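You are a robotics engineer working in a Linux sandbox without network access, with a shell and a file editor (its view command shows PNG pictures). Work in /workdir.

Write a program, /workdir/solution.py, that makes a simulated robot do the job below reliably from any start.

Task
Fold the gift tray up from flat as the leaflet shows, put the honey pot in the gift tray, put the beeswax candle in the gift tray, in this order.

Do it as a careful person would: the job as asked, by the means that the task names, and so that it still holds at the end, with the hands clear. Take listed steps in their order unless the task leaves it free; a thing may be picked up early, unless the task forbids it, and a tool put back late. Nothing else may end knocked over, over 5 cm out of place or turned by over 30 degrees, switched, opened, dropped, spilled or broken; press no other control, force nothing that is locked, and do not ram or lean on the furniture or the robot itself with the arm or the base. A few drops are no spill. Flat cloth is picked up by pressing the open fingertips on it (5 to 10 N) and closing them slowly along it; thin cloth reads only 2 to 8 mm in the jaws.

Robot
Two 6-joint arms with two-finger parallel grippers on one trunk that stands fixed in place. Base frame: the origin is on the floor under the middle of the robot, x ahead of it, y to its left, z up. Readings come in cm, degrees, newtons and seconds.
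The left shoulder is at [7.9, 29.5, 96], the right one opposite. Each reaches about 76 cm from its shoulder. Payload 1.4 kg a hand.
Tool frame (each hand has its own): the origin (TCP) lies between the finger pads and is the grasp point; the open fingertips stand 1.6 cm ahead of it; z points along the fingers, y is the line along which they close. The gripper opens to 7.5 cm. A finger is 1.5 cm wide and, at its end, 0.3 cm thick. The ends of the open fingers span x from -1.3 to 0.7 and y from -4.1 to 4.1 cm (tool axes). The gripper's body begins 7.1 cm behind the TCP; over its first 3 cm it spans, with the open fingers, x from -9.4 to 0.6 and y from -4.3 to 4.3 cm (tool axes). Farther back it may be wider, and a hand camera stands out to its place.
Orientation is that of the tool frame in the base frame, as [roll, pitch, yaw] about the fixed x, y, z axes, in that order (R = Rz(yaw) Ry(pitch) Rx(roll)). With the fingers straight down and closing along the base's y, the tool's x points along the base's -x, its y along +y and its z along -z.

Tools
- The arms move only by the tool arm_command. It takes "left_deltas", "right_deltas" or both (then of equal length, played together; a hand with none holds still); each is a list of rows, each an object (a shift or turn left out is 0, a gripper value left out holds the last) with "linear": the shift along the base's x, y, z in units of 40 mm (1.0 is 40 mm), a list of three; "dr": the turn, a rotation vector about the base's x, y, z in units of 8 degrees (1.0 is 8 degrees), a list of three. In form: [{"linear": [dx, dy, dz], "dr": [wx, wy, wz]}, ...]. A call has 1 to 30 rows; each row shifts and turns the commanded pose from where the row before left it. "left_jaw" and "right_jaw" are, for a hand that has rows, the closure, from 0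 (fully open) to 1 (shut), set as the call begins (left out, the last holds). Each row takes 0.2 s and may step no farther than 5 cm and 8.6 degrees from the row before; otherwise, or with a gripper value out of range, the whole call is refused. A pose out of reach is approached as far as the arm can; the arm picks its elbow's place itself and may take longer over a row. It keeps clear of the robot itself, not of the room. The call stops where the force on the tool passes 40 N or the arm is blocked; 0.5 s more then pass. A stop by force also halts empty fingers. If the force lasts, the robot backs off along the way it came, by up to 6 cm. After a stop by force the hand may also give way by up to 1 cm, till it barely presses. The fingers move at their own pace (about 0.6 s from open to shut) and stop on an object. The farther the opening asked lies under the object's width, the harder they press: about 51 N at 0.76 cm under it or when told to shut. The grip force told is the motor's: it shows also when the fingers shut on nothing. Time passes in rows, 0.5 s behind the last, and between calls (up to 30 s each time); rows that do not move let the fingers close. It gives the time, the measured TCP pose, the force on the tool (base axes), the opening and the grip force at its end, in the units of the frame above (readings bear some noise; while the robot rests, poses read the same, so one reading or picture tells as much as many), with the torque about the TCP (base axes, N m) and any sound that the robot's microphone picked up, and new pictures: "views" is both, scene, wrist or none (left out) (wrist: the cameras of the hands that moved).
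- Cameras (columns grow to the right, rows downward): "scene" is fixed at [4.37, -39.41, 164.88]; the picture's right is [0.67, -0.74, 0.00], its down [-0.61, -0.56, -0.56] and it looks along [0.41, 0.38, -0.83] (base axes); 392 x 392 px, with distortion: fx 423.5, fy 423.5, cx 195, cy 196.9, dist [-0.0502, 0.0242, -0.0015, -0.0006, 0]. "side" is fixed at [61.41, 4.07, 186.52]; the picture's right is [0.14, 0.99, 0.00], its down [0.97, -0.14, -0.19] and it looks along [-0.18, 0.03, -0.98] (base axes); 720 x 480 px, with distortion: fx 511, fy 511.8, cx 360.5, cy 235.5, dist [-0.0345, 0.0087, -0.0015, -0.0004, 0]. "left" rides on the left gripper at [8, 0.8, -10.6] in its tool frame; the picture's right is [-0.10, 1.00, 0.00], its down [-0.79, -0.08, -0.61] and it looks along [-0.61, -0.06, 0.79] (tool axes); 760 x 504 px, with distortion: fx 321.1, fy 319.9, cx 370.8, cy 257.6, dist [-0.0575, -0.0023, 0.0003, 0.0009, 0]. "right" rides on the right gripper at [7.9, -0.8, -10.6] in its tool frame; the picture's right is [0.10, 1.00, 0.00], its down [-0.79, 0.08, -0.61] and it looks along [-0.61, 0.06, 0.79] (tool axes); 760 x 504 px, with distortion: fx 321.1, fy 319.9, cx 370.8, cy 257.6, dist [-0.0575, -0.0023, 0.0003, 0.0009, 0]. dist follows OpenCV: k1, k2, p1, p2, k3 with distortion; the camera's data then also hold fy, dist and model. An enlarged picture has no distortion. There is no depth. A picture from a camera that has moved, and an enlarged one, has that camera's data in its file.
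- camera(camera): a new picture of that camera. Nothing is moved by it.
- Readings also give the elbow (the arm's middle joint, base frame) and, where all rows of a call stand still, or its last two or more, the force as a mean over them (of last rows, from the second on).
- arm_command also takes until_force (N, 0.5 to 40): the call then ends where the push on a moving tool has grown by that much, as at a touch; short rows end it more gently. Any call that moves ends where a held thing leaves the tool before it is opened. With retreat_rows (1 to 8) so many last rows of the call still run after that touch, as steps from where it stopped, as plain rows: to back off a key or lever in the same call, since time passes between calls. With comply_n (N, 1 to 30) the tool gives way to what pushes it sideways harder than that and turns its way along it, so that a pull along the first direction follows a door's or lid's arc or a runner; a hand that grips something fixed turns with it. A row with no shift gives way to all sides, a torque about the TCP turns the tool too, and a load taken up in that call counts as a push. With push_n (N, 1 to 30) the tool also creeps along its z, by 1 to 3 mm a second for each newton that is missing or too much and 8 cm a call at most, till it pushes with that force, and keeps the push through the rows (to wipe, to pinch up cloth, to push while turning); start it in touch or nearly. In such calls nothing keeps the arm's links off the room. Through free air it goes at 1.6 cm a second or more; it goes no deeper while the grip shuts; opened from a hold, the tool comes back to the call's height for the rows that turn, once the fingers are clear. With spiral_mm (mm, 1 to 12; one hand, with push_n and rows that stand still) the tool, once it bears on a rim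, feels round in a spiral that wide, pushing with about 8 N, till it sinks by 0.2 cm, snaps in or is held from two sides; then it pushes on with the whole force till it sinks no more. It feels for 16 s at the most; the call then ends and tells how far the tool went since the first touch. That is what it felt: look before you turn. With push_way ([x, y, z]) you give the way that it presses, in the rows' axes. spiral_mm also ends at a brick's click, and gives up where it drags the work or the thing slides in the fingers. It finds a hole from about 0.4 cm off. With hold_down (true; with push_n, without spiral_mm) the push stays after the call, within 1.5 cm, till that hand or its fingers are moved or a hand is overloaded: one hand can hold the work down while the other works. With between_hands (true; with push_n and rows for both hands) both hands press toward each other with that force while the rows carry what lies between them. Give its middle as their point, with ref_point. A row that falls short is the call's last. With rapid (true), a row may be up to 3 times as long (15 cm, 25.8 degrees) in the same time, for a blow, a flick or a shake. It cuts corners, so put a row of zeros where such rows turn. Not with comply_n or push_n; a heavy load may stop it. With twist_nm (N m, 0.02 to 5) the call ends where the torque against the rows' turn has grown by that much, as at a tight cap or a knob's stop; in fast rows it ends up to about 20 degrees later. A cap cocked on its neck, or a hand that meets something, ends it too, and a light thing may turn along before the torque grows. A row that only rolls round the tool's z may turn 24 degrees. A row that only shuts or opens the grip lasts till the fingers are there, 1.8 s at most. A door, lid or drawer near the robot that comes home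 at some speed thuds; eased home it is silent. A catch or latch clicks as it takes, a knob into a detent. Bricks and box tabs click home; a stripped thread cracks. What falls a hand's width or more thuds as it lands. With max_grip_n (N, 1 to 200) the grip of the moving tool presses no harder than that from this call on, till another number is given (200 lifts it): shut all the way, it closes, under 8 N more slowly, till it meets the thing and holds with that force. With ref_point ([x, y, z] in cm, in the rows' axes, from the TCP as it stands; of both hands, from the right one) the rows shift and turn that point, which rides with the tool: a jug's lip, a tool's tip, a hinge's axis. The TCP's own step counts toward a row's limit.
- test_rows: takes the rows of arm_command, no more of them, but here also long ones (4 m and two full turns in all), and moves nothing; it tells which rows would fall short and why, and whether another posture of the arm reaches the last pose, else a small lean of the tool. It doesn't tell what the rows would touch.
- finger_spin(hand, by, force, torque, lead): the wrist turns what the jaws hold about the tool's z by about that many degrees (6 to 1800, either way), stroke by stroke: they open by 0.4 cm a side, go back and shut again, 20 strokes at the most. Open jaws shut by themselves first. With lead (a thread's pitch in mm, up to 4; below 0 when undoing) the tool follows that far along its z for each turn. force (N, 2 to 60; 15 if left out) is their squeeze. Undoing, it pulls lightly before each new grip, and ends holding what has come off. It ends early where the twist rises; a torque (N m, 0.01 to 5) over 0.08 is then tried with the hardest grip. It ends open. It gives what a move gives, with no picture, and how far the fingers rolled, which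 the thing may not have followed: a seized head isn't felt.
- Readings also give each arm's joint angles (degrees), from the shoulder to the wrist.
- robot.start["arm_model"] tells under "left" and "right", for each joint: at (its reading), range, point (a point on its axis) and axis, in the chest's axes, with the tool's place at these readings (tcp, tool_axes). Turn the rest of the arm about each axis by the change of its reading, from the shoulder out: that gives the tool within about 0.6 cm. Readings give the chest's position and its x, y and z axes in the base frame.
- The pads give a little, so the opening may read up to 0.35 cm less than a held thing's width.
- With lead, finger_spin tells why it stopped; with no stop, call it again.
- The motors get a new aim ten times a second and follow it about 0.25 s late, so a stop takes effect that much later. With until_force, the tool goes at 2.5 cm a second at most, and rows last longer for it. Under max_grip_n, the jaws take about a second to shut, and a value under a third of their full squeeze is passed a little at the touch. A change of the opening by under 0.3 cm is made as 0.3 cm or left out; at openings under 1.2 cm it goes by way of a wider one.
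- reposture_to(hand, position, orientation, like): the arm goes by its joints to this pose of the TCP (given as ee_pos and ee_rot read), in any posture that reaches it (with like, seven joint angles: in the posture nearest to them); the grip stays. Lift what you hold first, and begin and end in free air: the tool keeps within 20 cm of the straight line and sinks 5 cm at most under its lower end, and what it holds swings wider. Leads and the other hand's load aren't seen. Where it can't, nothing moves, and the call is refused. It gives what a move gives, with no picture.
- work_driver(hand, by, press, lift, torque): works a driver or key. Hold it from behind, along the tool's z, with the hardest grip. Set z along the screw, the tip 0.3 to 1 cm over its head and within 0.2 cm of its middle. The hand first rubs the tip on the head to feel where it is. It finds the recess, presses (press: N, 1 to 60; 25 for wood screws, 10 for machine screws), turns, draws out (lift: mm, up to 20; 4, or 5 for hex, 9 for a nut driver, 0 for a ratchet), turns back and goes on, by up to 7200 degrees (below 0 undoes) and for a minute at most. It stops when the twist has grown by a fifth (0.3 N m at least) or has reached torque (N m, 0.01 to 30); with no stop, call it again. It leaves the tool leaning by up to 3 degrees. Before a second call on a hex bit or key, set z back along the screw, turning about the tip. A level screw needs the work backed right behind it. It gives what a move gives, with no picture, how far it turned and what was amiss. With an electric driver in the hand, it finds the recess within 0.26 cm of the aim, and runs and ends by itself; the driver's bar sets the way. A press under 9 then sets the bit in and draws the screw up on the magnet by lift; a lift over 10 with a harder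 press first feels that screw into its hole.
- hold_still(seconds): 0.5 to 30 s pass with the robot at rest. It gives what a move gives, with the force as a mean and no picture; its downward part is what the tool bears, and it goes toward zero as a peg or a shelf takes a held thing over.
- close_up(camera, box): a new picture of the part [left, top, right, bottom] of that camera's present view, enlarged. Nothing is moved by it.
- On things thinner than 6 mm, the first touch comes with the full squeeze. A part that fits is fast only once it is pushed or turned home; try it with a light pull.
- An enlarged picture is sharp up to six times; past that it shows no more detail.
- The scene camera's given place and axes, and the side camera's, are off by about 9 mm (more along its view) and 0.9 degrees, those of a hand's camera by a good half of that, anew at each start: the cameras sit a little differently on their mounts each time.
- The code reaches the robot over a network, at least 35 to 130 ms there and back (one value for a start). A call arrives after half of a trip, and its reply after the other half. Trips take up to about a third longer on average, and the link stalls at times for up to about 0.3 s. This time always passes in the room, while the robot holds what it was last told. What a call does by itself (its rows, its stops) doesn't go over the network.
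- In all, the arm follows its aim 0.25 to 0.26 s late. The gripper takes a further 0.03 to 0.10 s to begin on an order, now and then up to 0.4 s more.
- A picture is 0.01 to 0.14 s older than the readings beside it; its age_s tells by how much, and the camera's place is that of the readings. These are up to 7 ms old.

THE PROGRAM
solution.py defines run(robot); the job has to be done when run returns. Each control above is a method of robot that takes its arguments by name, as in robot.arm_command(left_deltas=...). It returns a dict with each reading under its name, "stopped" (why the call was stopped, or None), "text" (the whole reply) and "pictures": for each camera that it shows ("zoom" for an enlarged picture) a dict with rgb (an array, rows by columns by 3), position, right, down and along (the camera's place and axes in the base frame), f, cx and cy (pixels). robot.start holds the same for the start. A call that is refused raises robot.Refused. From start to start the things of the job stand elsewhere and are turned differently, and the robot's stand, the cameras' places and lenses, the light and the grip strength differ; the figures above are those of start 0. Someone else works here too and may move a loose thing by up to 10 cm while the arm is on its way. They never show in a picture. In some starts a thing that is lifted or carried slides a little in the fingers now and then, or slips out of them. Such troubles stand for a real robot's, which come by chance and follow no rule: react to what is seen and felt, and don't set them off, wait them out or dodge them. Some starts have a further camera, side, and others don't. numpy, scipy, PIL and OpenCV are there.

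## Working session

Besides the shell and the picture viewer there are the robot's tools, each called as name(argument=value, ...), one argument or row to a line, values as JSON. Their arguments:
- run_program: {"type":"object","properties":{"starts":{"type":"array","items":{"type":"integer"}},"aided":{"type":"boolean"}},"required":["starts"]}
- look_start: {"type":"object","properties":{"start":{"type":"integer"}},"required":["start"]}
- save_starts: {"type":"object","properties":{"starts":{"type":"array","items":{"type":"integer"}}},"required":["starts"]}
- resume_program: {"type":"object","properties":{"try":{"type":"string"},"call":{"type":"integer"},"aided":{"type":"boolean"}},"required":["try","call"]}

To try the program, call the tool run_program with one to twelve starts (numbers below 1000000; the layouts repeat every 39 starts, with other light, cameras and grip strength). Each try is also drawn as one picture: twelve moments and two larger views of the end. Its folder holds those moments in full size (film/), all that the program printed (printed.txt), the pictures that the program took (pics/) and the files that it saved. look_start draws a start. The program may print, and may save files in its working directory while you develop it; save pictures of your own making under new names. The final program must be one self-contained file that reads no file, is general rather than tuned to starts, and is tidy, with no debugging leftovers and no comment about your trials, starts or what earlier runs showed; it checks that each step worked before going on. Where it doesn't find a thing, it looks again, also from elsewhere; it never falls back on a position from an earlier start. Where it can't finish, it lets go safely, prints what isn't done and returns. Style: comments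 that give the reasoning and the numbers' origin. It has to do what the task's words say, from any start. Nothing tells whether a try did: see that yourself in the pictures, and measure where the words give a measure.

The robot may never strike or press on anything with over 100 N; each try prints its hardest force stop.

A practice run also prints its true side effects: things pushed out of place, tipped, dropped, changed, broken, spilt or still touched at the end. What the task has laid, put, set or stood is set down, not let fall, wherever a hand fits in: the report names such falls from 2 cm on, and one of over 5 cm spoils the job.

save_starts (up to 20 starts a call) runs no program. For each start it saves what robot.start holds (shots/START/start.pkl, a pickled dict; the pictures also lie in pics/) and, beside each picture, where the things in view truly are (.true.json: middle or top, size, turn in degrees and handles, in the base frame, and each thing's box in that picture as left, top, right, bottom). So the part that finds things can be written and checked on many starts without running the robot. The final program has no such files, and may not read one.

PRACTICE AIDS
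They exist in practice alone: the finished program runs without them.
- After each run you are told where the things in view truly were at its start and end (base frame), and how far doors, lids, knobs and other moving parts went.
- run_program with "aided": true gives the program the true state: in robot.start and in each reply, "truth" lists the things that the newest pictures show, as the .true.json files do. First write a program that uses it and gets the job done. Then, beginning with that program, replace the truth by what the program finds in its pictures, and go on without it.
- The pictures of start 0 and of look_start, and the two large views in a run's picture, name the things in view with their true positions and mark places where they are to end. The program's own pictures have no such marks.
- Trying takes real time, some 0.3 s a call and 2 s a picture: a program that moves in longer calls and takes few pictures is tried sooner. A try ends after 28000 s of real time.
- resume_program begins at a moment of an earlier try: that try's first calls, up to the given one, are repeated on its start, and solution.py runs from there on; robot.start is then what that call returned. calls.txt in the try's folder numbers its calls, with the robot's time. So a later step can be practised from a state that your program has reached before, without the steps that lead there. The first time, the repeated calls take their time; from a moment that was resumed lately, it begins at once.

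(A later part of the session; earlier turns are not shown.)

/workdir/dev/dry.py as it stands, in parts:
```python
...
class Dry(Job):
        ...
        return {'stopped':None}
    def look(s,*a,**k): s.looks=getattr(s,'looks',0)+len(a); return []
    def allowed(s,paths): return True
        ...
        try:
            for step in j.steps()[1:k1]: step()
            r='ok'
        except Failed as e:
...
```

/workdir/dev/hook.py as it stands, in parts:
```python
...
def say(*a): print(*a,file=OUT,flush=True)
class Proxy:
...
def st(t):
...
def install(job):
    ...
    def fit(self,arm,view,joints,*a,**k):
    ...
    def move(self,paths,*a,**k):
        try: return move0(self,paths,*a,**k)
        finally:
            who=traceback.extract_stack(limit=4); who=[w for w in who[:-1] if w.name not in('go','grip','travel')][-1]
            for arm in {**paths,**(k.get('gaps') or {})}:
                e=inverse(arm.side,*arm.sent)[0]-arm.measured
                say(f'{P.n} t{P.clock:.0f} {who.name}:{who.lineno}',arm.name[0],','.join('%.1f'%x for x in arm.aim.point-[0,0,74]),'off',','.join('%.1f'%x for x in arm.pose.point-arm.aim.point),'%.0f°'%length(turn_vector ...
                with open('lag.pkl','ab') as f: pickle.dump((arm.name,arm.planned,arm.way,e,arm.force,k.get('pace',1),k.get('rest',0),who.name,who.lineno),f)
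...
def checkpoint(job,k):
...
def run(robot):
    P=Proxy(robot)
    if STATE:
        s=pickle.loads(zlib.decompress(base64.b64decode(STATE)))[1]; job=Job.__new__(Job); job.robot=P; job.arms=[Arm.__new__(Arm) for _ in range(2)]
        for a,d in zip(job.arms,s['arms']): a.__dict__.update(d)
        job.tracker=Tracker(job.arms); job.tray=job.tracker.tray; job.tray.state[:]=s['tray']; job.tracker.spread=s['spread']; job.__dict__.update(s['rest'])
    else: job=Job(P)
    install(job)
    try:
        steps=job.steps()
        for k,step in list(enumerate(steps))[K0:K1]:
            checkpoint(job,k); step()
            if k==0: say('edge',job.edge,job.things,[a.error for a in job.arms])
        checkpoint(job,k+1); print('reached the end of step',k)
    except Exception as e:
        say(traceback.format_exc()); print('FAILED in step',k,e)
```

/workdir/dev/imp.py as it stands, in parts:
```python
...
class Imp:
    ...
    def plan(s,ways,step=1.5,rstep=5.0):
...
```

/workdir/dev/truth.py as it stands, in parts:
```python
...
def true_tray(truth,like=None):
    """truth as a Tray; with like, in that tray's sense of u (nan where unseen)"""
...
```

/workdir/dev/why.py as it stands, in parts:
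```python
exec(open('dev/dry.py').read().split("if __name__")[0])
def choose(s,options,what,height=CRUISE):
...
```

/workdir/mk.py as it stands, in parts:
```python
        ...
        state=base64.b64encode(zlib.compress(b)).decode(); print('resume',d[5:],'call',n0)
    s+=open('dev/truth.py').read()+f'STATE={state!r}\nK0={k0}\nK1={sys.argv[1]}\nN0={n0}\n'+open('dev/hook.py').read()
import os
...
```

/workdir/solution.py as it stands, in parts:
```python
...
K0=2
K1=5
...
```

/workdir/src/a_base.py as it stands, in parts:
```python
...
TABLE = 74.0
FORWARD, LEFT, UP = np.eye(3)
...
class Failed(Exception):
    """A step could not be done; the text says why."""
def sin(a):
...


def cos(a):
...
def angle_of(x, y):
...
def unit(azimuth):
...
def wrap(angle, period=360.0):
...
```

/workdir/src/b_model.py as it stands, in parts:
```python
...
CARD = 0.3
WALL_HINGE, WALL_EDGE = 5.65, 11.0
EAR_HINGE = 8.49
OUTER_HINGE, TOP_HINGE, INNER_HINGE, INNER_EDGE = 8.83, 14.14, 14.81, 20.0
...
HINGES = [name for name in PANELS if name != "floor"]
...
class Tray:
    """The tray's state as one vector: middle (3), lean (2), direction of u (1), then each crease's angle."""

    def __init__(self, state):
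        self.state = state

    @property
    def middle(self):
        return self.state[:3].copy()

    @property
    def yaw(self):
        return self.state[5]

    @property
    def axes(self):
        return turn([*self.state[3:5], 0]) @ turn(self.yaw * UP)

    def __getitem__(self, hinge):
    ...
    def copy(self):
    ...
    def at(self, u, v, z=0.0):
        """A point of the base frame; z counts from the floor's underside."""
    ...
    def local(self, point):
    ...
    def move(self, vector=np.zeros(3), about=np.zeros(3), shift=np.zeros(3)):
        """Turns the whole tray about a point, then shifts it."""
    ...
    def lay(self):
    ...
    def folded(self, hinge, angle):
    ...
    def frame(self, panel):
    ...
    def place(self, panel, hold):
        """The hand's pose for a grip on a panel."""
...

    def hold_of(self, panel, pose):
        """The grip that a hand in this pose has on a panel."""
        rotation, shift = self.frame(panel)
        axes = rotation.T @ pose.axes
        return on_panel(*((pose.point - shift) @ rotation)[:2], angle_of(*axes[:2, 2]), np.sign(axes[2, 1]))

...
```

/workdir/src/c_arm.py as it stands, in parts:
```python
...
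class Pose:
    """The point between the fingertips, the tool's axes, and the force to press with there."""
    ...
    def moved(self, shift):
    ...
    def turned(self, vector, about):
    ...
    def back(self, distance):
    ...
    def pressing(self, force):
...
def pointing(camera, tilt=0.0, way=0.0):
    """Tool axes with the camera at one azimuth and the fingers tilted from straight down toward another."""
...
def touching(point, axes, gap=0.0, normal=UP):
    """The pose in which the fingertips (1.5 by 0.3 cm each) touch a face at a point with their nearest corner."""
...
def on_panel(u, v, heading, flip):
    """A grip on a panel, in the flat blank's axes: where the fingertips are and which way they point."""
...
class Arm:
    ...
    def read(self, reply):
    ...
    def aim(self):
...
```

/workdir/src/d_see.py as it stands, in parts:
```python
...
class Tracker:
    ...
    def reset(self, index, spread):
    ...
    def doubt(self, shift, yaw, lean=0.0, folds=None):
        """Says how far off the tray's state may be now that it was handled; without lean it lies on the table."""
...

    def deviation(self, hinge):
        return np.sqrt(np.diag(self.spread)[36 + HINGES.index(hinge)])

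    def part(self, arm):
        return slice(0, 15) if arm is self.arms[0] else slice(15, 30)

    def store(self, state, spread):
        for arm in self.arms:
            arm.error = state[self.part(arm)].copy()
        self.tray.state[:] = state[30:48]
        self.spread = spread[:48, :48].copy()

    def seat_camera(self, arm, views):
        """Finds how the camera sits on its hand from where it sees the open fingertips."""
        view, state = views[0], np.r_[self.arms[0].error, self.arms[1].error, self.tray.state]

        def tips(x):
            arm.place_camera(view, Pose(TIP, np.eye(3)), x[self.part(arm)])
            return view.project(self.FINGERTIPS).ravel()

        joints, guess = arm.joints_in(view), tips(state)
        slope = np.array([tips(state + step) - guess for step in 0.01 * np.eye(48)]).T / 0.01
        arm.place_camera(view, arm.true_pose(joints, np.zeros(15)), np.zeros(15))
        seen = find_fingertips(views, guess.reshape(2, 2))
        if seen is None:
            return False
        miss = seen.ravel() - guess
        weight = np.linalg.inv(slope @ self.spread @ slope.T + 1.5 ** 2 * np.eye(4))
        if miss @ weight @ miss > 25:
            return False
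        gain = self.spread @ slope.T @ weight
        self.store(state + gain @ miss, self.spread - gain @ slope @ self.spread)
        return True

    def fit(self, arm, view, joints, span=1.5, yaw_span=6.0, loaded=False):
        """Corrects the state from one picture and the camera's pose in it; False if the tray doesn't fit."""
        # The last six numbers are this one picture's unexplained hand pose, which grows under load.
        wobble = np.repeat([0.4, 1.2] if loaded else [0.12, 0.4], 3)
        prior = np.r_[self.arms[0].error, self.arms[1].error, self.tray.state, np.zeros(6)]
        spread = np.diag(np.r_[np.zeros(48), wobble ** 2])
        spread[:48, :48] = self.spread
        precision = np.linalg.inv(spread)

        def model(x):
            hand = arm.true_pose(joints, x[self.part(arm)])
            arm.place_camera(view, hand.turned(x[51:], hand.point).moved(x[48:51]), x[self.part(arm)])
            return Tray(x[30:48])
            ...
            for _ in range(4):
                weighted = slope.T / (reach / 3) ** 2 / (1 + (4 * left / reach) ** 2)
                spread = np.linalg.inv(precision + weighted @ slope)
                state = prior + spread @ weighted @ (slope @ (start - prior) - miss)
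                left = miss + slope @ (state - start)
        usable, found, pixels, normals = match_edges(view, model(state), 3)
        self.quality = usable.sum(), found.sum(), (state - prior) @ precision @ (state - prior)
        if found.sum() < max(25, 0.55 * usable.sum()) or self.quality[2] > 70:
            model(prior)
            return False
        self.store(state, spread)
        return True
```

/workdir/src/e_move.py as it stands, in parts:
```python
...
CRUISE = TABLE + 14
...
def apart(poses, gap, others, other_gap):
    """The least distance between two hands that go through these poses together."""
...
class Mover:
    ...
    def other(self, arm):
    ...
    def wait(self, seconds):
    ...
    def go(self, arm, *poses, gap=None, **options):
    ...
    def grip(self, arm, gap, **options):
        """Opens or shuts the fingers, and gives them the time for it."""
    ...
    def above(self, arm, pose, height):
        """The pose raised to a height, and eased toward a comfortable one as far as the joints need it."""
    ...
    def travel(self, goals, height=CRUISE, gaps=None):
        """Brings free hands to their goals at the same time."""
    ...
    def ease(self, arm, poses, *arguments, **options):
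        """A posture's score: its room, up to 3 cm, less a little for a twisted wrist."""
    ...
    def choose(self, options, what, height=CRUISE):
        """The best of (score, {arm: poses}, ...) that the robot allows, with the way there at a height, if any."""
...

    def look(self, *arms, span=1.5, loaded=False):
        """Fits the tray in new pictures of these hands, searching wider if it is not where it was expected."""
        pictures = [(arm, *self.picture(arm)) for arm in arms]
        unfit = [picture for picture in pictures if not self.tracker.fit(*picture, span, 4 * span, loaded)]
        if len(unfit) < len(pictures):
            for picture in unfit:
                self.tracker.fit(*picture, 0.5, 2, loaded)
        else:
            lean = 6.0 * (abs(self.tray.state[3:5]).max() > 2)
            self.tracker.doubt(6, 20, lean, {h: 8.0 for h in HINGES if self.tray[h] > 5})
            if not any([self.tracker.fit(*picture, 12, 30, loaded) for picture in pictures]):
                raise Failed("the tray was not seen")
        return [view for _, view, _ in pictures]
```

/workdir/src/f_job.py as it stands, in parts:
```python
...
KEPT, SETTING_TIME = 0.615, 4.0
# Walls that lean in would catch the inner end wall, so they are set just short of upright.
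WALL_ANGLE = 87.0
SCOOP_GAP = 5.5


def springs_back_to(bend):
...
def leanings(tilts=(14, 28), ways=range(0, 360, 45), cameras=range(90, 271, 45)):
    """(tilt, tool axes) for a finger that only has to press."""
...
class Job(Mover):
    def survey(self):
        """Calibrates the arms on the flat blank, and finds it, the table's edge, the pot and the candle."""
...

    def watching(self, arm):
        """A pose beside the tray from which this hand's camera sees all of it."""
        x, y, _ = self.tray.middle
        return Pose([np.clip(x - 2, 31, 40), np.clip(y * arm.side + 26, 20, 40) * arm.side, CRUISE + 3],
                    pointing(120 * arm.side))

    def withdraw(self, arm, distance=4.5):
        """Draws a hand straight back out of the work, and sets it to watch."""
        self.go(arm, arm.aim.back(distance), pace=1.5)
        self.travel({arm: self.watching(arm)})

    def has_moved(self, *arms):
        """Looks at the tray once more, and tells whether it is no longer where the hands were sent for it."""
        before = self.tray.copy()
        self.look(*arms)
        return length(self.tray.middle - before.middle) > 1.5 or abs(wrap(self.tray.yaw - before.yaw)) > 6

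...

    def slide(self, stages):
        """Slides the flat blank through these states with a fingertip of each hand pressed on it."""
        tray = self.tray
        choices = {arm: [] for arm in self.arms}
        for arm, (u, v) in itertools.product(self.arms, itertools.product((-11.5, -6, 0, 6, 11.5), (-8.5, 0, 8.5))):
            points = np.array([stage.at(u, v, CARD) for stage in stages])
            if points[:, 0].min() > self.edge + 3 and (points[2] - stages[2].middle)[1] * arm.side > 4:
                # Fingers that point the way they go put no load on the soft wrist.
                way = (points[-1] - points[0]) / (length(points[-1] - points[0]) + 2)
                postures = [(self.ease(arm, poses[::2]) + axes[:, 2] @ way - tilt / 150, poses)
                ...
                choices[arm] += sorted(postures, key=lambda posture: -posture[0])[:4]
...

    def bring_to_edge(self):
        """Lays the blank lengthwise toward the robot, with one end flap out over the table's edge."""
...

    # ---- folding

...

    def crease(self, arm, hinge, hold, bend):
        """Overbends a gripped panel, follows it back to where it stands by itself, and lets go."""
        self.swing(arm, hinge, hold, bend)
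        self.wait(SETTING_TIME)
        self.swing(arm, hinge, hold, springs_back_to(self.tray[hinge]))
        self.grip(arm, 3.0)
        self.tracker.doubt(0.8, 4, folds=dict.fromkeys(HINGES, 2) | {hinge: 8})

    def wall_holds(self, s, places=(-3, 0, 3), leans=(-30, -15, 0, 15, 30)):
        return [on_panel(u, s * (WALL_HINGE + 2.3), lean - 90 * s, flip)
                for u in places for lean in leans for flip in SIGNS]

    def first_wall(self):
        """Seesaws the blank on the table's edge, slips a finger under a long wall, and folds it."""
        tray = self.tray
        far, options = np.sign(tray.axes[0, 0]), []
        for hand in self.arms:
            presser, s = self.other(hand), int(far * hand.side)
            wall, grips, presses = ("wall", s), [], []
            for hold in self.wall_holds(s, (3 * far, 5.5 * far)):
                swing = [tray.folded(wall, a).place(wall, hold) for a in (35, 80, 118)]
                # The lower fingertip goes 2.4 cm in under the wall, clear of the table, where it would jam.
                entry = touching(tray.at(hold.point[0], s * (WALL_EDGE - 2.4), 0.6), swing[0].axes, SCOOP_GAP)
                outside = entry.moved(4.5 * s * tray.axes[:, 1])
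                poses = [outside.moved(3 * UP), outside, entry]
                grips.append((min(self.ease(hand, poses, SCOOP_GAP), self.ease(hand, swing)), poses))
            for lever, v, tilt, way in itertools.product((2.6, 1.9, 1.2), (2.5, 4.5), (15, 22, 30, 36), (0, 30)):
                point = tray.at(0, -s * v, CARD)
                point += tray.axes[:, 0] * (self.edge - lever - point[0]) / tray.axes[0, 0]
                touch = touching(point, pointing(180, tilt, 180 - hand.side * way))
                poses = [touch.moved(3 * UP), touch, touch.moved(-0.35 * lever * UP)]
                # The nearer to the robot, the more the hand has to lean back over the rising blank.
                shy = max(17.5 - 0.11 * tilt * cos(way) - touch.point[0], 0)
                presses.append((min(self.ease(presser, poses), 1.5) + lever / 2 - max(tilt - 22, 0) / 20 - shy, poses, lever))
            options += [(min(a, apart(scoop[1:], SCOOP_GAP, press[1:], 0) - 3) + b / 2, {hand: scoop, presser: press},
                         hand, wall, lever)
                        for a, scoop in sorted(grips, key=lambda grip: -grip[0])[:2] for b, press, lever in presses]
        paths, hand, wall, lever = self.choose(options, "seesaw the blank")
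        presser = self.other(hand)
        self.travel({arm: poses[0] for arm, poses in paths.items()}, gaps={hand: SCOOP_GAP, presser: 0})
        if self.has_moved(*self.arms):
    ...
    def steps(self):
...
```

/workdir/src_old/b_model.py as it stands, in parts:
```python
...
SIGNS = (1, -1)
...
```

View /workdir/v.png

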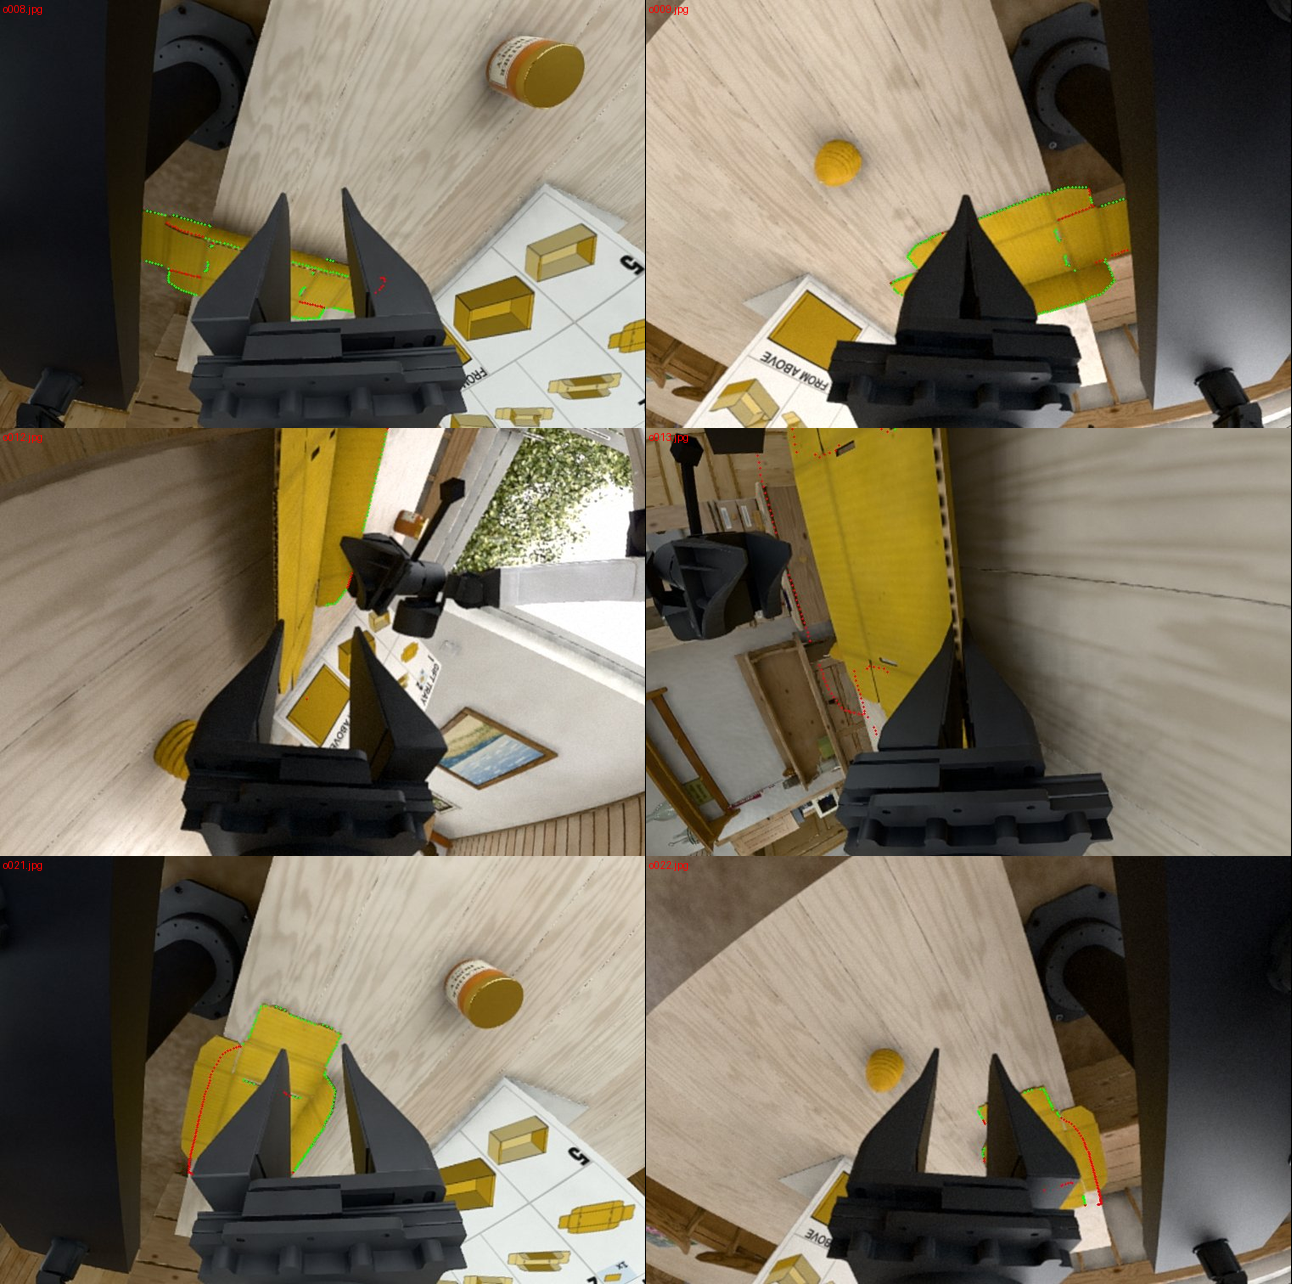

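```bash
cd /workdir && cp -r src src_v2 && python3 - <<'E'
def sub(f,a,b):
    s=open(f).read(); assert s.count(a)==1,(f,a,s.count(a)); open(f,'w').write(s.replace(a,b))
sub('src/d_see.py','''        """Corrects the state from one picture and the camera's pose in it; False if the tray doesn't fit."""''',
'''        """Corrects the state from one picture and the camera's pose in it. Returns how well it fits; 0 if not."""''')
sub('src/d_see.py','''            model(prior)
            return False
        self.store(state, spread)
        return True
''','''            model(prior)
            return 0
        self.store(state, spread)
        return found.sum() - usable.sum() / 2
''')
sub('src/d_see.py','''    def store(self, state, spread):''','''    @property
    def state(self):
        return np.r_[self.arms[0].error, self.arms[1].error, self.tray.state]

    def store(self, state, spread):''')
sub('src/d_see.py','''views[0], np.r_[self.arms[0].error, self.arms[1].error, self.tray.state]''','views[0], self.state')
sub('src/d_see.py','''np.r_[self.arms[0].error, self.arms[1].error, self.tray.state, np.zeros(6)]''','np.r_[self.state, np.zeros(6)]')
sub('src/d_see.py','''    def deviation(self, hinge):
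        return np.sqrt(np.diag(self.spread)[36 + HINGES.index(hinge)])

''','')
s=open('src/e_move.py').read()
s=s[:s.index('    def look(')]+'''    def look(self, *arms, span=1.5, loaded=False, guesses=({},)):
        """Fits the tray in new pictures of these hands, searching wider if it is not where it was expected.

        Each guess gives angles that creases may now have; the first one is what was intended.
        """
        tracker, pictures = self.tracker, [(arm, *self.picture(arm)) for arm in arms]
        for reach, yaw_reach in (span, 4 * span), (12, 30):
            before, results = (tracker.state, tracker.spread), []
            for guess in guesses:
                tracker.store(*before)
                for hinge, angle in guess.items():
                    self.tray[hinge] = angle
                    tracker.reset(36 + HINGES.index(hinge), 8)
                scores = [tracker.fit(*picture, reach, yaw_reach, loaded) for picture in pictures]
                if any(scores):
                    scores = [score or tracker.fit(*picture, 0.5, 2, loaded) for score, picture in zip(scores, pictures)]
                    results.append((sum(scores) + 3 * (guess is guesses[0]), tracker.state, tracker.spread))
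            if results:
                tracker.store(*max(results, key=lambda result: result[0])[1:])
                return [view for _, view, _ in pictures]
            tracker.store(*before)
            tracker.doubt(6, 20, 6.0 * (abs(self.tray.state[3:5]).max() > 2), {h: 8.0 for h in HINGES if self.tray[h] > 5})
        raise Failed("the tray was not seen")
'''
open('src/e_move.py','w').write(s)
sub('src/b_model.py','''    def hold_of(self''','''    def face(self, panel, u, v):
        """A point of a panel's outer face (the blank's underside), and the direction out of that face."""
        rotation, shift = self.frame(panel)
        return rotation @ [u, v, -CARD / 2] + shift, -rotation[:, 2]

    def follow(self, before, poses):
        """Poses that were planned for the tray in an earlier place, carried along to this one."""
        spin = wrap(self.yaw - before.yaw) * UP
        return [pose.turned(spin, before.middle).moved(self.middle - before.middle) for pose in poses]

    def hold_of(self''')
s=open('src/f_job.py').read()
a=s.index('    def watching('); b=s.index('    def withdraw(')
s=s[:a]+'''    def watching(self, arm):
        """A pose beside the tray from which this hand's camera sees it in the clear half of its picture."""
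        axes = pointing(180 + 15 * arm.side, 35, -90 * arm.side)
        point = self.tray.middle - axes @ [-1, 0, 25]
        return self.above(arm, Pose([max(point[0], 30), *point[1:]], axes), CRUISE)

'''+s[b:]
a=s.index('    def has_moved(')
s=s[:a]+'''    def review(self, *guesses):
        """Sets both hands to watch, and finds what has become of the tray; guesses are as for look."""
        self.travel({arm: self.watching(arm) for arm in self.arms})
        self.tray.lay()
        self.tracker.doubt(0.8, 4, folds=dict.fromkeys(HINGES, 2.5))
        self.look(*self.arms, guesses=guesses or ({},))

'''+s[a:]
s=s[:s.index('    def crease(')]+'''    def crease(self, arm, hinge, hold, bend):
        """Overbends a gripped panel, follows it back to where it stands by itself, and lets go."""
        self.swing(arm, hinge, hold, bend)
        self.wait(SETTING_TIME)
        self.swing(arm, hinge, hold, springs_back_to(bend))
        self.let_go(arm)

    def pinch(self, arm):
        self.grip(arm, 0)
        # The card reads 0.2 cm in the jaws.
        if arm.gap < 0.08:
            raise Failed("the fingers missed the card")

    def let_go(self, arm):
        self.grip(arm, STRADDLE)
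        self.go(arm, arm.aim.back(4.5), pace=1.5)

    def wall_holds(self, s, places=(-3, 0, 3), leans=(-30, -15, 0, 15, 30)):
        return [on_panel(u, s * (WALL_HINGE + 2.3), lean - 90 * s, flip)
                for u in places for lean in leans for flip in SIGNS]

    def scoops(self, hand, s, places):
        """The two best ways (score, poses) for a hand to slip a finger under a flat wall and swing it up."""
        tray, ways = self.tray, []
        for hold in self.wall_holds(s, places):
            swing = [tray.folded(("wall", s), a).place(("wall", s), hold) for a in (35, 80, FIRST_BEND)]
            # The lower fingertip goes 2.4 cm in under the wall, clear of the table, where it would jam.
            entry = touching(tray.at(hold.point[0], s * (WALL_EDGE - 2.4), 0.6), swing[0].axes, SCOOP_GAP)
            outside = entry.moved(4.5 * s * tray.axes[:, 1])
            poses = [outside.moved(3 * UP), outside, entry]
            ways.append((min(self.ease(hand, poses, SCOOP_GAP), self.ease(hand, swing)), poses))
        return sorted(ways, key=lambda way: -way[0])[:2]

    def scoop(self, hand, wall, entry, pivot, axis, tip):
        """Has the blank tipped about an axis by tip(degrees) till a wall's edge is up, and goes in under it."""
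        tray, flat = self.tray, self.tray.copy()
        spot = wall, flat.local(entry.point)[0], wall[1] * WALL_EDGE
        rate = np.radians(np.cross(axis, flat.face(*spot)[0] - pivot)[2])
        for _ in range(6):
            edge = tray.face(*spot)[0]
            if 2.0 < edge[2] - TABLE < 4.4:
                self.go(hand, entry.moved((edge - flat.face(*spot)[0]) * [1, 1, 0]), pace=0.8)
                tray.state[:] = flat.state
                return
            more = np.clip((TABLE + 3.0 - edge[2]) / rate, -6, 12)
            tip(more)
            tray.move(more * axis, pivot)
            self.tracker.doubt(0.7, 2, 6, dict.fromkeys(HINGES, 3.0))
            self.look(self.other(hand), hand)
        raise Failed("the blank did not tip up")

    def stand_up(self, hand, wall):
        """Shuts the fingers on the wall that lies on the lower one, and folds it."""
        self.pinch(hand)
        self.tray[wall] = 30
        self.tracker.doubt(1.0, 3, 3, {wall: 5})
        self.look(self.other(hand), loaded=True)
        self.crease(hand, wall, self.tray.hold_of(wall, hand.pose), FIRST_BEND)
        self.review(*({wall: angle} for angle in (self.tray[wall], 45, 22, 0)))

    def first_wall(self):
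        """Seesaws the blank on the table's edge to get under a long wall, and folds that."""
        tray = self.tray
        far, options = np.sign(tray.axes[0, 0]), []
        for hand in self.arms:
            presser, s, presses = self.other(hand), int(far * hand.side), []
            for lever, v, tilt, way in itertools.product((2.6, 1.9, 1.2), (2.5, 4.5), (15, 22, 30, 36), (0, 30)):
                point = tray.at(0, -s * v, CARD)
                point += tray.axes[:, 0] * (self.edge - lever - point[0]) / tray.axes[0, 0]
                touch = touching(point, pointing(180, tilt, 180 - hand.side * way))
                poses = [touch.moved(3 * UP), touch, touch.moved(-0.35 * lever * UP)]
                # The nearer to the robot, the more the hand has to lean back over the rising blank.
                shy = max(17.5 - 0.11 * tilt * cos(way) - touch.point[0], 0)
                presses.append((min(self.ease(presser, poses), 1.5) + lever / 2 - max(tilt - 22, 0) / 20 - shy, poses, lever))
            options += [(min(a, apart(scoop[1:], SCOOP_GAP, press[1:], 0) - 3) + b / 2, {hand: scoop, presser: press},
                         hand, ("wall", s), lever)
                        for a, scoop in self.scoops(hand, s, (3 * far, 5.5 * far)) for b, press, lever in presses]
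        paths, hand, wall, lever = self.choose(options, "seesaw the blank")
        presser = self.other(hand)
        self.travel({arm: poses[0] for arm, poses in paths.items()}, gaps={hand: SCOOP_GAP, presser: 0})
        if self.has_moved(*self.arms):
            return
        self.move({arm: poses[1:2] for arm, poses in paths.items()})
        # The soft arm goes little more than half of the way that it is sent against the card.
        self.scoop(hand, wall, paths[hand][2], np.array([self.edge, 0, TABLE]), -LEFT,
                   lambda more: self.go(presser, presser.aim.moved(-1.8 * lever * sin(more) * UP), pace=0.3, rest=1))
        self.go(presser, presser.aim.moved(2 * UP), pace=0.5)
        self.withdraw(presser, 3)
        self.stand_up(hand, wall)

    def take(self, arm, panel, hold):
        """Goes down over a standing panel from just above it and grips it. Returns the grip as it came out."""
        pose = self.tray.place(panel, hold)
        self.go(arm, pose.back(4.5), pose)
        self.pinch(arm)
        return self.tray.hold_of(panel, arm.pose)

    def second_wall(self, s):
        """Tips the blank up by the standing wall to get under the other one, and folds that."""
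        tray, standing, options = self.tray, ("wall", -s), []
        pivot, axis = tray.at(0, -s * WALL_HINGE), s * tray.axes[:, 0]
        for hand in self.arms:
            holder = self.other(hand)
            for (a, scoop), hold in itertools.product(self.scoops(hand, s, (-3, 0, 3)), self.wall_holds(-s)):
                pose = tray.place(standing, hold)
                poses = [pose.back(4.5), pose, pose.turned(24 * axis, pivot)]
                b = min(self.ease(holder, poses, STRADDLE), apart(scoop, SCOOP_GAP, poses, STRADDLE) - 5)
                options.append((min(a, b) + (a + b) / 10, {hand: scoop, holder: poses}, hand, hold))
        paths, hand, hold = self.choose(options, "tip the blank up")
        holder, before = self.other(hand), tray.copy()
        self.travel({arm: poses[0] for arm, poses in paths.items()}, gaps={hand: SCOOP_GAP, holder: STRADDLE})
        if self.has_moved(*self.arms):
            return
        _, outside, entry = tray.follow(before, paths[hand])
        self.go(hand, outside)
        self.take(holder, standing, hold)
        upright = holder.aim

        def tip(more):
            self.go(holder, holder.aim.turned(more * axis, pivot), pace=0.6, rest=1)

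        # The crease opens by some degrees before it bears the blank's weight.
        tip(DROOP)
        tray[standing] -= DROOP
        self.scoop(hand, ("wall", s), entry, pivot, axis, tip)
        self.go(holder, upright, pace=0.6)
        tray[standing] += DROOP
        self.let_go(holder)
        self.travel({holder: self.watching(holder)})
        self.stand_up(hand, ("wall", s))

    def turn_across(self):
        """Sets the tray down crosswise, so that each hand has one of its ends."""
        tray, options = self.tray, []
        for spin, lane in itertools.product(wrap(np.array([90, -90]) - tray.yaw), (-6, -3, 0, 3, 6)):
            stages = tray.stages([max(self.edge + 7, 34), lane], spin)
            berth = min(self.berth(*stages[1:]) - 1, 3) - abs(lane) / 6
            for arm, s in itertools.product(self.arms, SIGNS):
                for hold in self.wall_holds(s, (0,)):
                    poses = [stage.place(("wall", s), hold) for stage in stages[::2]]
                    poses = [poses[0].back(4.5)] + poses + [poses[-1].back(4.5)]
                    options.append((min(self.ease(arm, poses, STRADDLE), berth) + berth / 10, {arm: poses},
                                    arm, ("wall", s), hold, stages))
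        paths, arm, wall, hold, stages = self.choose(options, "turn the tray")
        self.travel({arm: paths[arm][0]}, gaps={arm: STRADDLE})
        if self.has_moved(*self.arms):
            return
        hold = self.take(arm, wall, hold)
        self.go(arm, arm.aim.moved(UP), *[stage.place(wall, hold).moved(UP) for stage in stages[1:]],
                stages[-1].place(wall, hold))
        tray.state[:] = stages[-1].state
        self.let_go(arm)
        self.review()

    def pin(self, works, spots, swept, what, gap):
        """Chooses among (score, arm, poses, ...) for one hand, and pins the floor at one of the spots with the other.

        The pinning hand keeps clear of the tray as it is and as it will be (swept). Returns the
        working hand, which is then at its first pose, its poses and the rest; None if the tray has moved.
        """
        tray, options = self.tray, []
        for worker in self.arms:
            holder = self.other(worker)
            best = sorted((work for work in works if work[1] is worker and work[0] > 0), key=lambda work: -work[0])[:6]
            for spot, (tilt, axes) in itertools.product(spots, leanings()) if best else ():
                touch = touching(tray.at(*spot, CARD), axes)
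                pin = [touch.back(6), touch]
                b = min(self.ease(holder, pin, 0, tray), self.ease(holder, pin[1:], 0, swept)) - tilt / 100
                for a, _, poses, *more in best if b > 0 else ():
                    c = apart(poses, gap, pin[1:], 0) - 5
                    options.append((min(a, b, c) + (a + b + min(c, 5)) / 10,
                                    {worker: poses, holder: pin + pin[1:] * (len(poses) - 2)}, worker, *more))
        paths, worker, *more = self.choose(options, what)
        holder, before = self.other(worker), tray.copy()
        self.travel({arm: poses[0] for arm, poses in paths.items()}, gaps={worker: gap, holder: 0})
        if self.has_moved(*self.arms):
            return None
        touch, = tray.follow(before, paths[holder][1:2])
        self.go(holder, touch.moved(0.5 * UP), touch.pressing(-PIN_FORCE * UP), pace=1.2, rest=1)
        self.tracker.doubt(0.3, 1.5)
        self.look(worker)
        return worker, tray.follow(before, paths[worker]), *more

    def unpin(self, holder):
        self.go(holder, holder.pose, holder.pose.back(6), pace=2)

    def set_wall(self, s):
        """Pushes a wall far enough over the floor that it stands upright afterward."""
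        tray, wall, works = self.tray, ("wall", s), []
        bend, inward = (WALL_ANGLE + 3) / KEPT, -s * tray.axes[:, 1]
        for arm, u, (tilt, axes) in itertools.product(self.arms, (-3, 3), leanings((15, 30))):
            if axes[:, 2] @ inward > -0.01 and tray.at(u, 0)[1] * arm.side > tray.middle[1] * arm.side:
                faces = [tray.folded(wall, a).face(wall, u, s * (WALL_HINGE + 4)) for a in np.linspace(80, bend, 5)]
                arc = [touching(point, axes, 0, normal) for point, normal in faces]
                outside = arc[0].moved(-(5.35 * cos(tray[wall]) + 1.2) * inward)
                poses = [outside.moved(4 * UP), outside] + arc
                works.append((min(self.ease(arm, poses, 0, tray, wall), 2) + axes[:, 2] @ inward, arm, poses, faces[-1][1]))
        taken = self.pin(works, [(u, -2.5 * s) for u in (-5, 5)], tray.folded(wall, bend), "push a wall over", 0)
        if taken:
            arm, poses, normal = taken
            self.go(arm, *poses[:-1], poses[-1].pressing(-2.5 * normal), pace=0.8, rest=1)
            self.wait(SETTING_TIME)
            self.go(arm, *poses[-2::-1])
            self.unpin(self.other(arm))
            self.review(*({wall: angle} for angle in (WALL_ANGLE, 70, 52)))

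    def fold_ear(self, e, s):
        tray, ear, works = self.tray, ("ear", e, s), []
        bend = (EAR_ANGLE + 3) / KEPT
        for arm, lean, flip in itertools.product(self.arms, (-30, -15, 0, 15, 30), SIGNS):
            hold = on_panel(e * (EAR_HINGE + 3.7), s * (WALL_HINGE + 2.5), lean - 90 * s, flip)
            swing = [tray.folded(ear, a).place(ear, hold) for a in np.linspace(tray[ear], bend, 5)]
            poses = [swing[0].back(4.5)] + swing
            works.append((min(self.ease(arm, poses[:2], STRADDLE), self.ease(arm, swing, 0.3, tray, ear)), arm, poses, hold))
        taken = self.pin(works, [(-e * 6, v) for v in (-2.5, 0, 2.5)], tray, "fold an ear", STRADDLE)
        if taken:
            arm, _, hold = taken
            self.crease(arm, ear, self.take(arm, ear, hold), bend)
            self.unpin(self.other(arm))
            self.review(*({ear: angle} for angle in (EAR_ANGLE, 65, 45, 22, 0)))

    def raise_end(self, e):
        """Rocks the tray up over the crease of an end flap, which lies on the table; the flap then stands off it."""
        tray, flap, options = self.tray, ("outer", e), []
        pivot, axis = tray.at(e * OUTER_HINGE, 0), e * tray.axes[:, 1]
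        for arm, s in itertools.product(self.arms, SIGNS):
            for hold in self.wall_holds(s, leans=(-35, -20, 20, 35)):
                pose = tray.place(("wall", s), hold)
                poses = [pose.back(4.5)] + [pose.turned(a * axis, pivot) for a in np.linspace(0, ROCK, 4)]
                options.append((min(self.ease(arm, poses[:2], STRADDLE, tray, ("wall", s)), self.ease(arm, poses)),
                                {arm: poses}, arm, ("wall", s), hold))
        paths, arm, wall, hold = self.choose(options, "rock the tray")
        self.travel({arm: paths[arm][0]}, gaps={arm: STRADDLE})
        if self.has_moved(*self.arms):
            return
        self.take(arm, wall, hold)
        pivot, axis = tray.at(e * OUTER_HINGE, 0), e * tray.axes[:, 1]
        poses = [arm.aim.turned(a * axis, pivot) for a in np.linspace(0, ROCK, 7)]
        self.go(arm, *poses[1:], pace=0.9)
        self.wait(SETTING_TIME)
        self.go(arm, *poses[-2::-1], pace=0.9)
        self.let_go(arm)
        self.review(*({flap: angle} for angle in (springs_back_to(ROCK), 22, 8)))

    def roll_end(self, e):
        """Sweeps an end flap up and over with one finger while the other backs it, and pinches its tabs home."""
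        tray, works = self.tray, []
        inward = angle_of(*(-e * tray.axes[:2, 0]))
        for arm, camera in itertools.product(self.arms, (90, -90)):
            poses = []
            for u, z, tilt, gap in ROLL:
                axes = pointing(inward + camera, tilt, inward)
                closing = axes[:, 1] * np.sign(axes[:, 1] @ unit(inward))
                poses.append(Pose(tray.at(e * u, 0, z) - gap / 2 * closing, axes))
            works.append((self.ease(arm, poses, ROLL[0][3]), arm, poses))
        taken = self.pin(works, [(-e * u, v) for u in (4, 6) for v in (-2.5, 0, 2.5)], tray, "roll an end", ROLL[0][3])
        if taken:
            arm, poses = taken
            for gap, part in itertools.groupby(zip(ROLL, poses), lambda pair: pair[0][3]):
                self.go(arm, *[pose for _, pose in part], gap=gap, pace=0.6, rest=2)
                self.picture(self.other(arm))
            self.grip(arm, 0, max_grip_n=25)
            self.wait(2)
            self.let_go(arm)
            self.unpin(self.other(arm))
            self.review(*({("outer", e): a, ("top", e): b, ("inner", e): b}
                          for a, b in ((90, 90), (52, 52), (52, 35), (52, 18), (52, 0))))

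    def locked(self, e):
        return self.tray["outer", e] > 75 and self.tray["top", e] + self.tray["inner", e] > 150

    def next_fold(self):
        """The leaflet's first step that is not done yet, as (method, arguments...); None when the tray stands."""
        tray = self.tray
        low, high = sorted(SIGNS, key=lambda s: tray["wall", s])
        open_ends = [e for e in SIGNS if not self.locked(e)]
        if tray["wall", high] < 40:
            return (self.first_wall,) if self.at_edge() else (self.bring_to_edge,)
        if tray["wall", low] < 40:
            return self.second_wall, low
        if open_ends and abs(wrap(tray.yaw - 90, 180)) > 20:
            return (self.turn_across,)
        if len(open_ends) == 2 and tray["wall", low] < 81:
            return self.set_wall, low
        todo = ([(self.fold_ear, e, s) for e in open_ends for s in SIGNS if not 78 < tray["ear", e, s] < 102]
                + [(self.raise_end, e) for e in open_ends if tray["outer", e] < 27]
                + [(self.roll_end, e) for e in open_ends])
        return todo[0] if todo else None
'''
a=s.index('    def bring_to_edge('); b=s.index('    # ---- folding')
s=s[:a]+'''    def way_to_edge(self):
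        """The next stages toward lying lengthwise to the robot, with one end flap out over the table's edge."""
        askew = wrap(self.tray.yaw, 180)
        plans = [self.tray.stages([self.edge + 9 if abs(askew) < 40 else max(self.edge + 13, 32), lane],
                                  np.clip(-askew, -50, 50)) for lane in np.arange(-14, 15, 2)]
        # Both hands work best in the middle, but the blank must pass the pot and the candle.
        return max(plans, key=lambda plan: 10 * min(self.berth(*plan[1:]), 3) - abs(plan[-1].middle[1]))

    def at_edge(self):
        x, y, _ = self.tray.middle - self.way_to_edge()[-1].middle
        return abs(wrap(self.tray.yaw, 180)) < 7 and abs(x) < 1.5 and abs(y) < 4

'''+s[b:]
s=s.replace('''    def slide(self, stages):
        """Slides the flat blank through these states with a fingertip of each hand pressed on it."""
        tray = self.tray
''','''    def slide(self):
        """Slides the flat blank toward the table's edge with a fingertip of each hand pressed on it."""
        tray, stages = self.tray, self.way_to_edge()
''').replace('(self.bring_to_edge,)','(self.slide,)')
s=s.replace('''WALL_ANGLE = 87.0
SCOOP_GAP = 5.5
''','''WALL_ANGLE, EAR_ANGLE = 87.0, 88.0
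FIRST_BEND, DROOP, ROCK = 115.0, 10.0, 65.0
SCOOP_GAP, STRADDLE, PIN_FORCE = 5.5, 3.0, 11.0
# The inner fingertip's way in rolling an end: u, z, the hand's tilt, the opening.
ROLL = [(20.0, 11.0, 22, 5.0), (19.5, 4.8, 22, 5.0), (17.0, 5.3, 22, 5.0), (15.0, 6.8, 22, 5.0), (12.5, 7.5, 22, 5.0),
        (9.0, 7.5, 22, 5.0), (6.6, 7.2, 22, 5.0), (4.7, 6.0, 22, 5.0), (4.7, 4.4, 12, 4.5), (5.2, 3.0, 4, 3.9),
        (6.3, 2.5, 0, 2.8), (7.3, 2.5, 0, 1.8)]
''')
open('src/f_job.py','w').write(s)

s=open('dev/hook.py').read()
a=s.index('        steps=job.steps()')
s=s[:a]+'''        for k in range(K0,K1):
            checkpoint(job,k)
            if k==0: job.survey(); say('edge',job.edge,job.things); continue
            step=job.next_fold()
            if not step: break
            say('>>>',step[0].__name__,step[1:]); step[0](*step[1:]); say('<<<',st(job.tray),'| T',st(true_tray(P.truth,job.tray)) if P.truth else '')
        else: checkpoint(job,k+1)
        print('reached the end of step',k)
    except Exception as e:
        say(traceback.format_exc()); print('FAILED in step',k,e)
'''
s=s.replace("w.name not in('go','grip','travel')","w.name not in('go','grip','travel','pinch')").replace("extract_stack(limit=4)","extract_stack(limit=6)")
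open('dev/hook.py','w').write(s)
s=open('dev/dry.py').read()
s=s.replace("    def look(s,*a,**k): s.looks=getattr(s,'looks',0)+len(a); return []","""    def look(s,*a,guesses=({},),**k):
        s.looks=getattr(s,'looks',0)+len(a)
        for h,x in guesses[0].items(): s.tray[h]=x
        return []
    def picture(s,arm): pass""")
s=s.replace("            for step in j.steps()[1:k1]: step()\n","""            for _ in range(k1):
                step=j.next_fold()
                if not step: break
                step[0](*step[1:])
""")
open('dev/dry.py','w').write(s)
E
python3 dev/dry.py 20 3
```

```text
    slide the blank 320 3.9 [] l [44.22 11.64 74.65] cam180 tilt28 way0 r [ 26.21 -11.64  74.48] cam-180 tilt14 way180
    slide the blank 144 3.3 [] l [36.56  8.26 74.65] cam176 tilt28 way-135 r [30.53 -8.82 74.48] cam-134 tilt14 way180
    seesaw the blank 192 4.3 [('wall', 1), 2.6] l [34.41  6.93 77.1 ] cam-178 tilt55 way-88 r [18.93 -2.87 73.58] cam-180 tilt15 way180
    tip the blank up 120 3.5 [] r [31.83 -6.85 77.1 ] cam-178 tilt55 way92 l [34.4   7.46 75.73] cam171 tilt48 way-109
    turn the tray 400 1.7 [('wall', 1)] l [42.17  7.16 80.3 ] cam96 tilt27 way-145
    push a wall over 1302 2.9 [] l [36.73  8.28 76.65] cam-86 tilt30 way-135 r [31.69  1.19 74.44] cam135 tilt28 way45
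    push a wall over 858 2.5 [] r [31.21  3.67 76.61] cam135 tilt30 way45 l [37.19 10.76 74.65] cam-176 tilt28 way-45
    fold an ear 567 0.6 [] r [37.82  0.65 76.75] cam122 tilt3 way180 l [31.18 11.34 74.65] cam-139 tilt28 way-90
3 e22 FAILED no posture was found to fold an ear | slide 3.9, slide 3.3, seesaw 4.3, tip 3.5, turn 1.7, push 2.9, push 2.5, fold 0.6 | 187s cpu 3sTraceback (most recent call last):
  File "/workdir/dev/dry.py", line 42, in <module>
    step[0](*step[1:])
    ~~~~~~~^^^^^^^^^^^
  File "/workdir/src/f_job.py", line 373, in fold_ear
    taken = self.pin(works, [(-e * 6, v) for v in (-2.5, 0, 2.5)], tray, "fold an ear", STRADDLE)
  File "/workdir/src/f_job.py", line 331, in pin
    paths, worker, *more = self.choose(options, what)
                           ~~~~~~~~~~~^^^^^^^^^^^^^^^
  File "/workdir/dev/dry.py", line 29, in choose
    r=Job.choose(s,options,what,*a,**k); best=max(o[0] for o in options)
  File "/workdir/src/e_move.py", line 203, in choose
    raise Failed(f"no posture was found to {what}")
Failed: no posture was found to fold an ear
```

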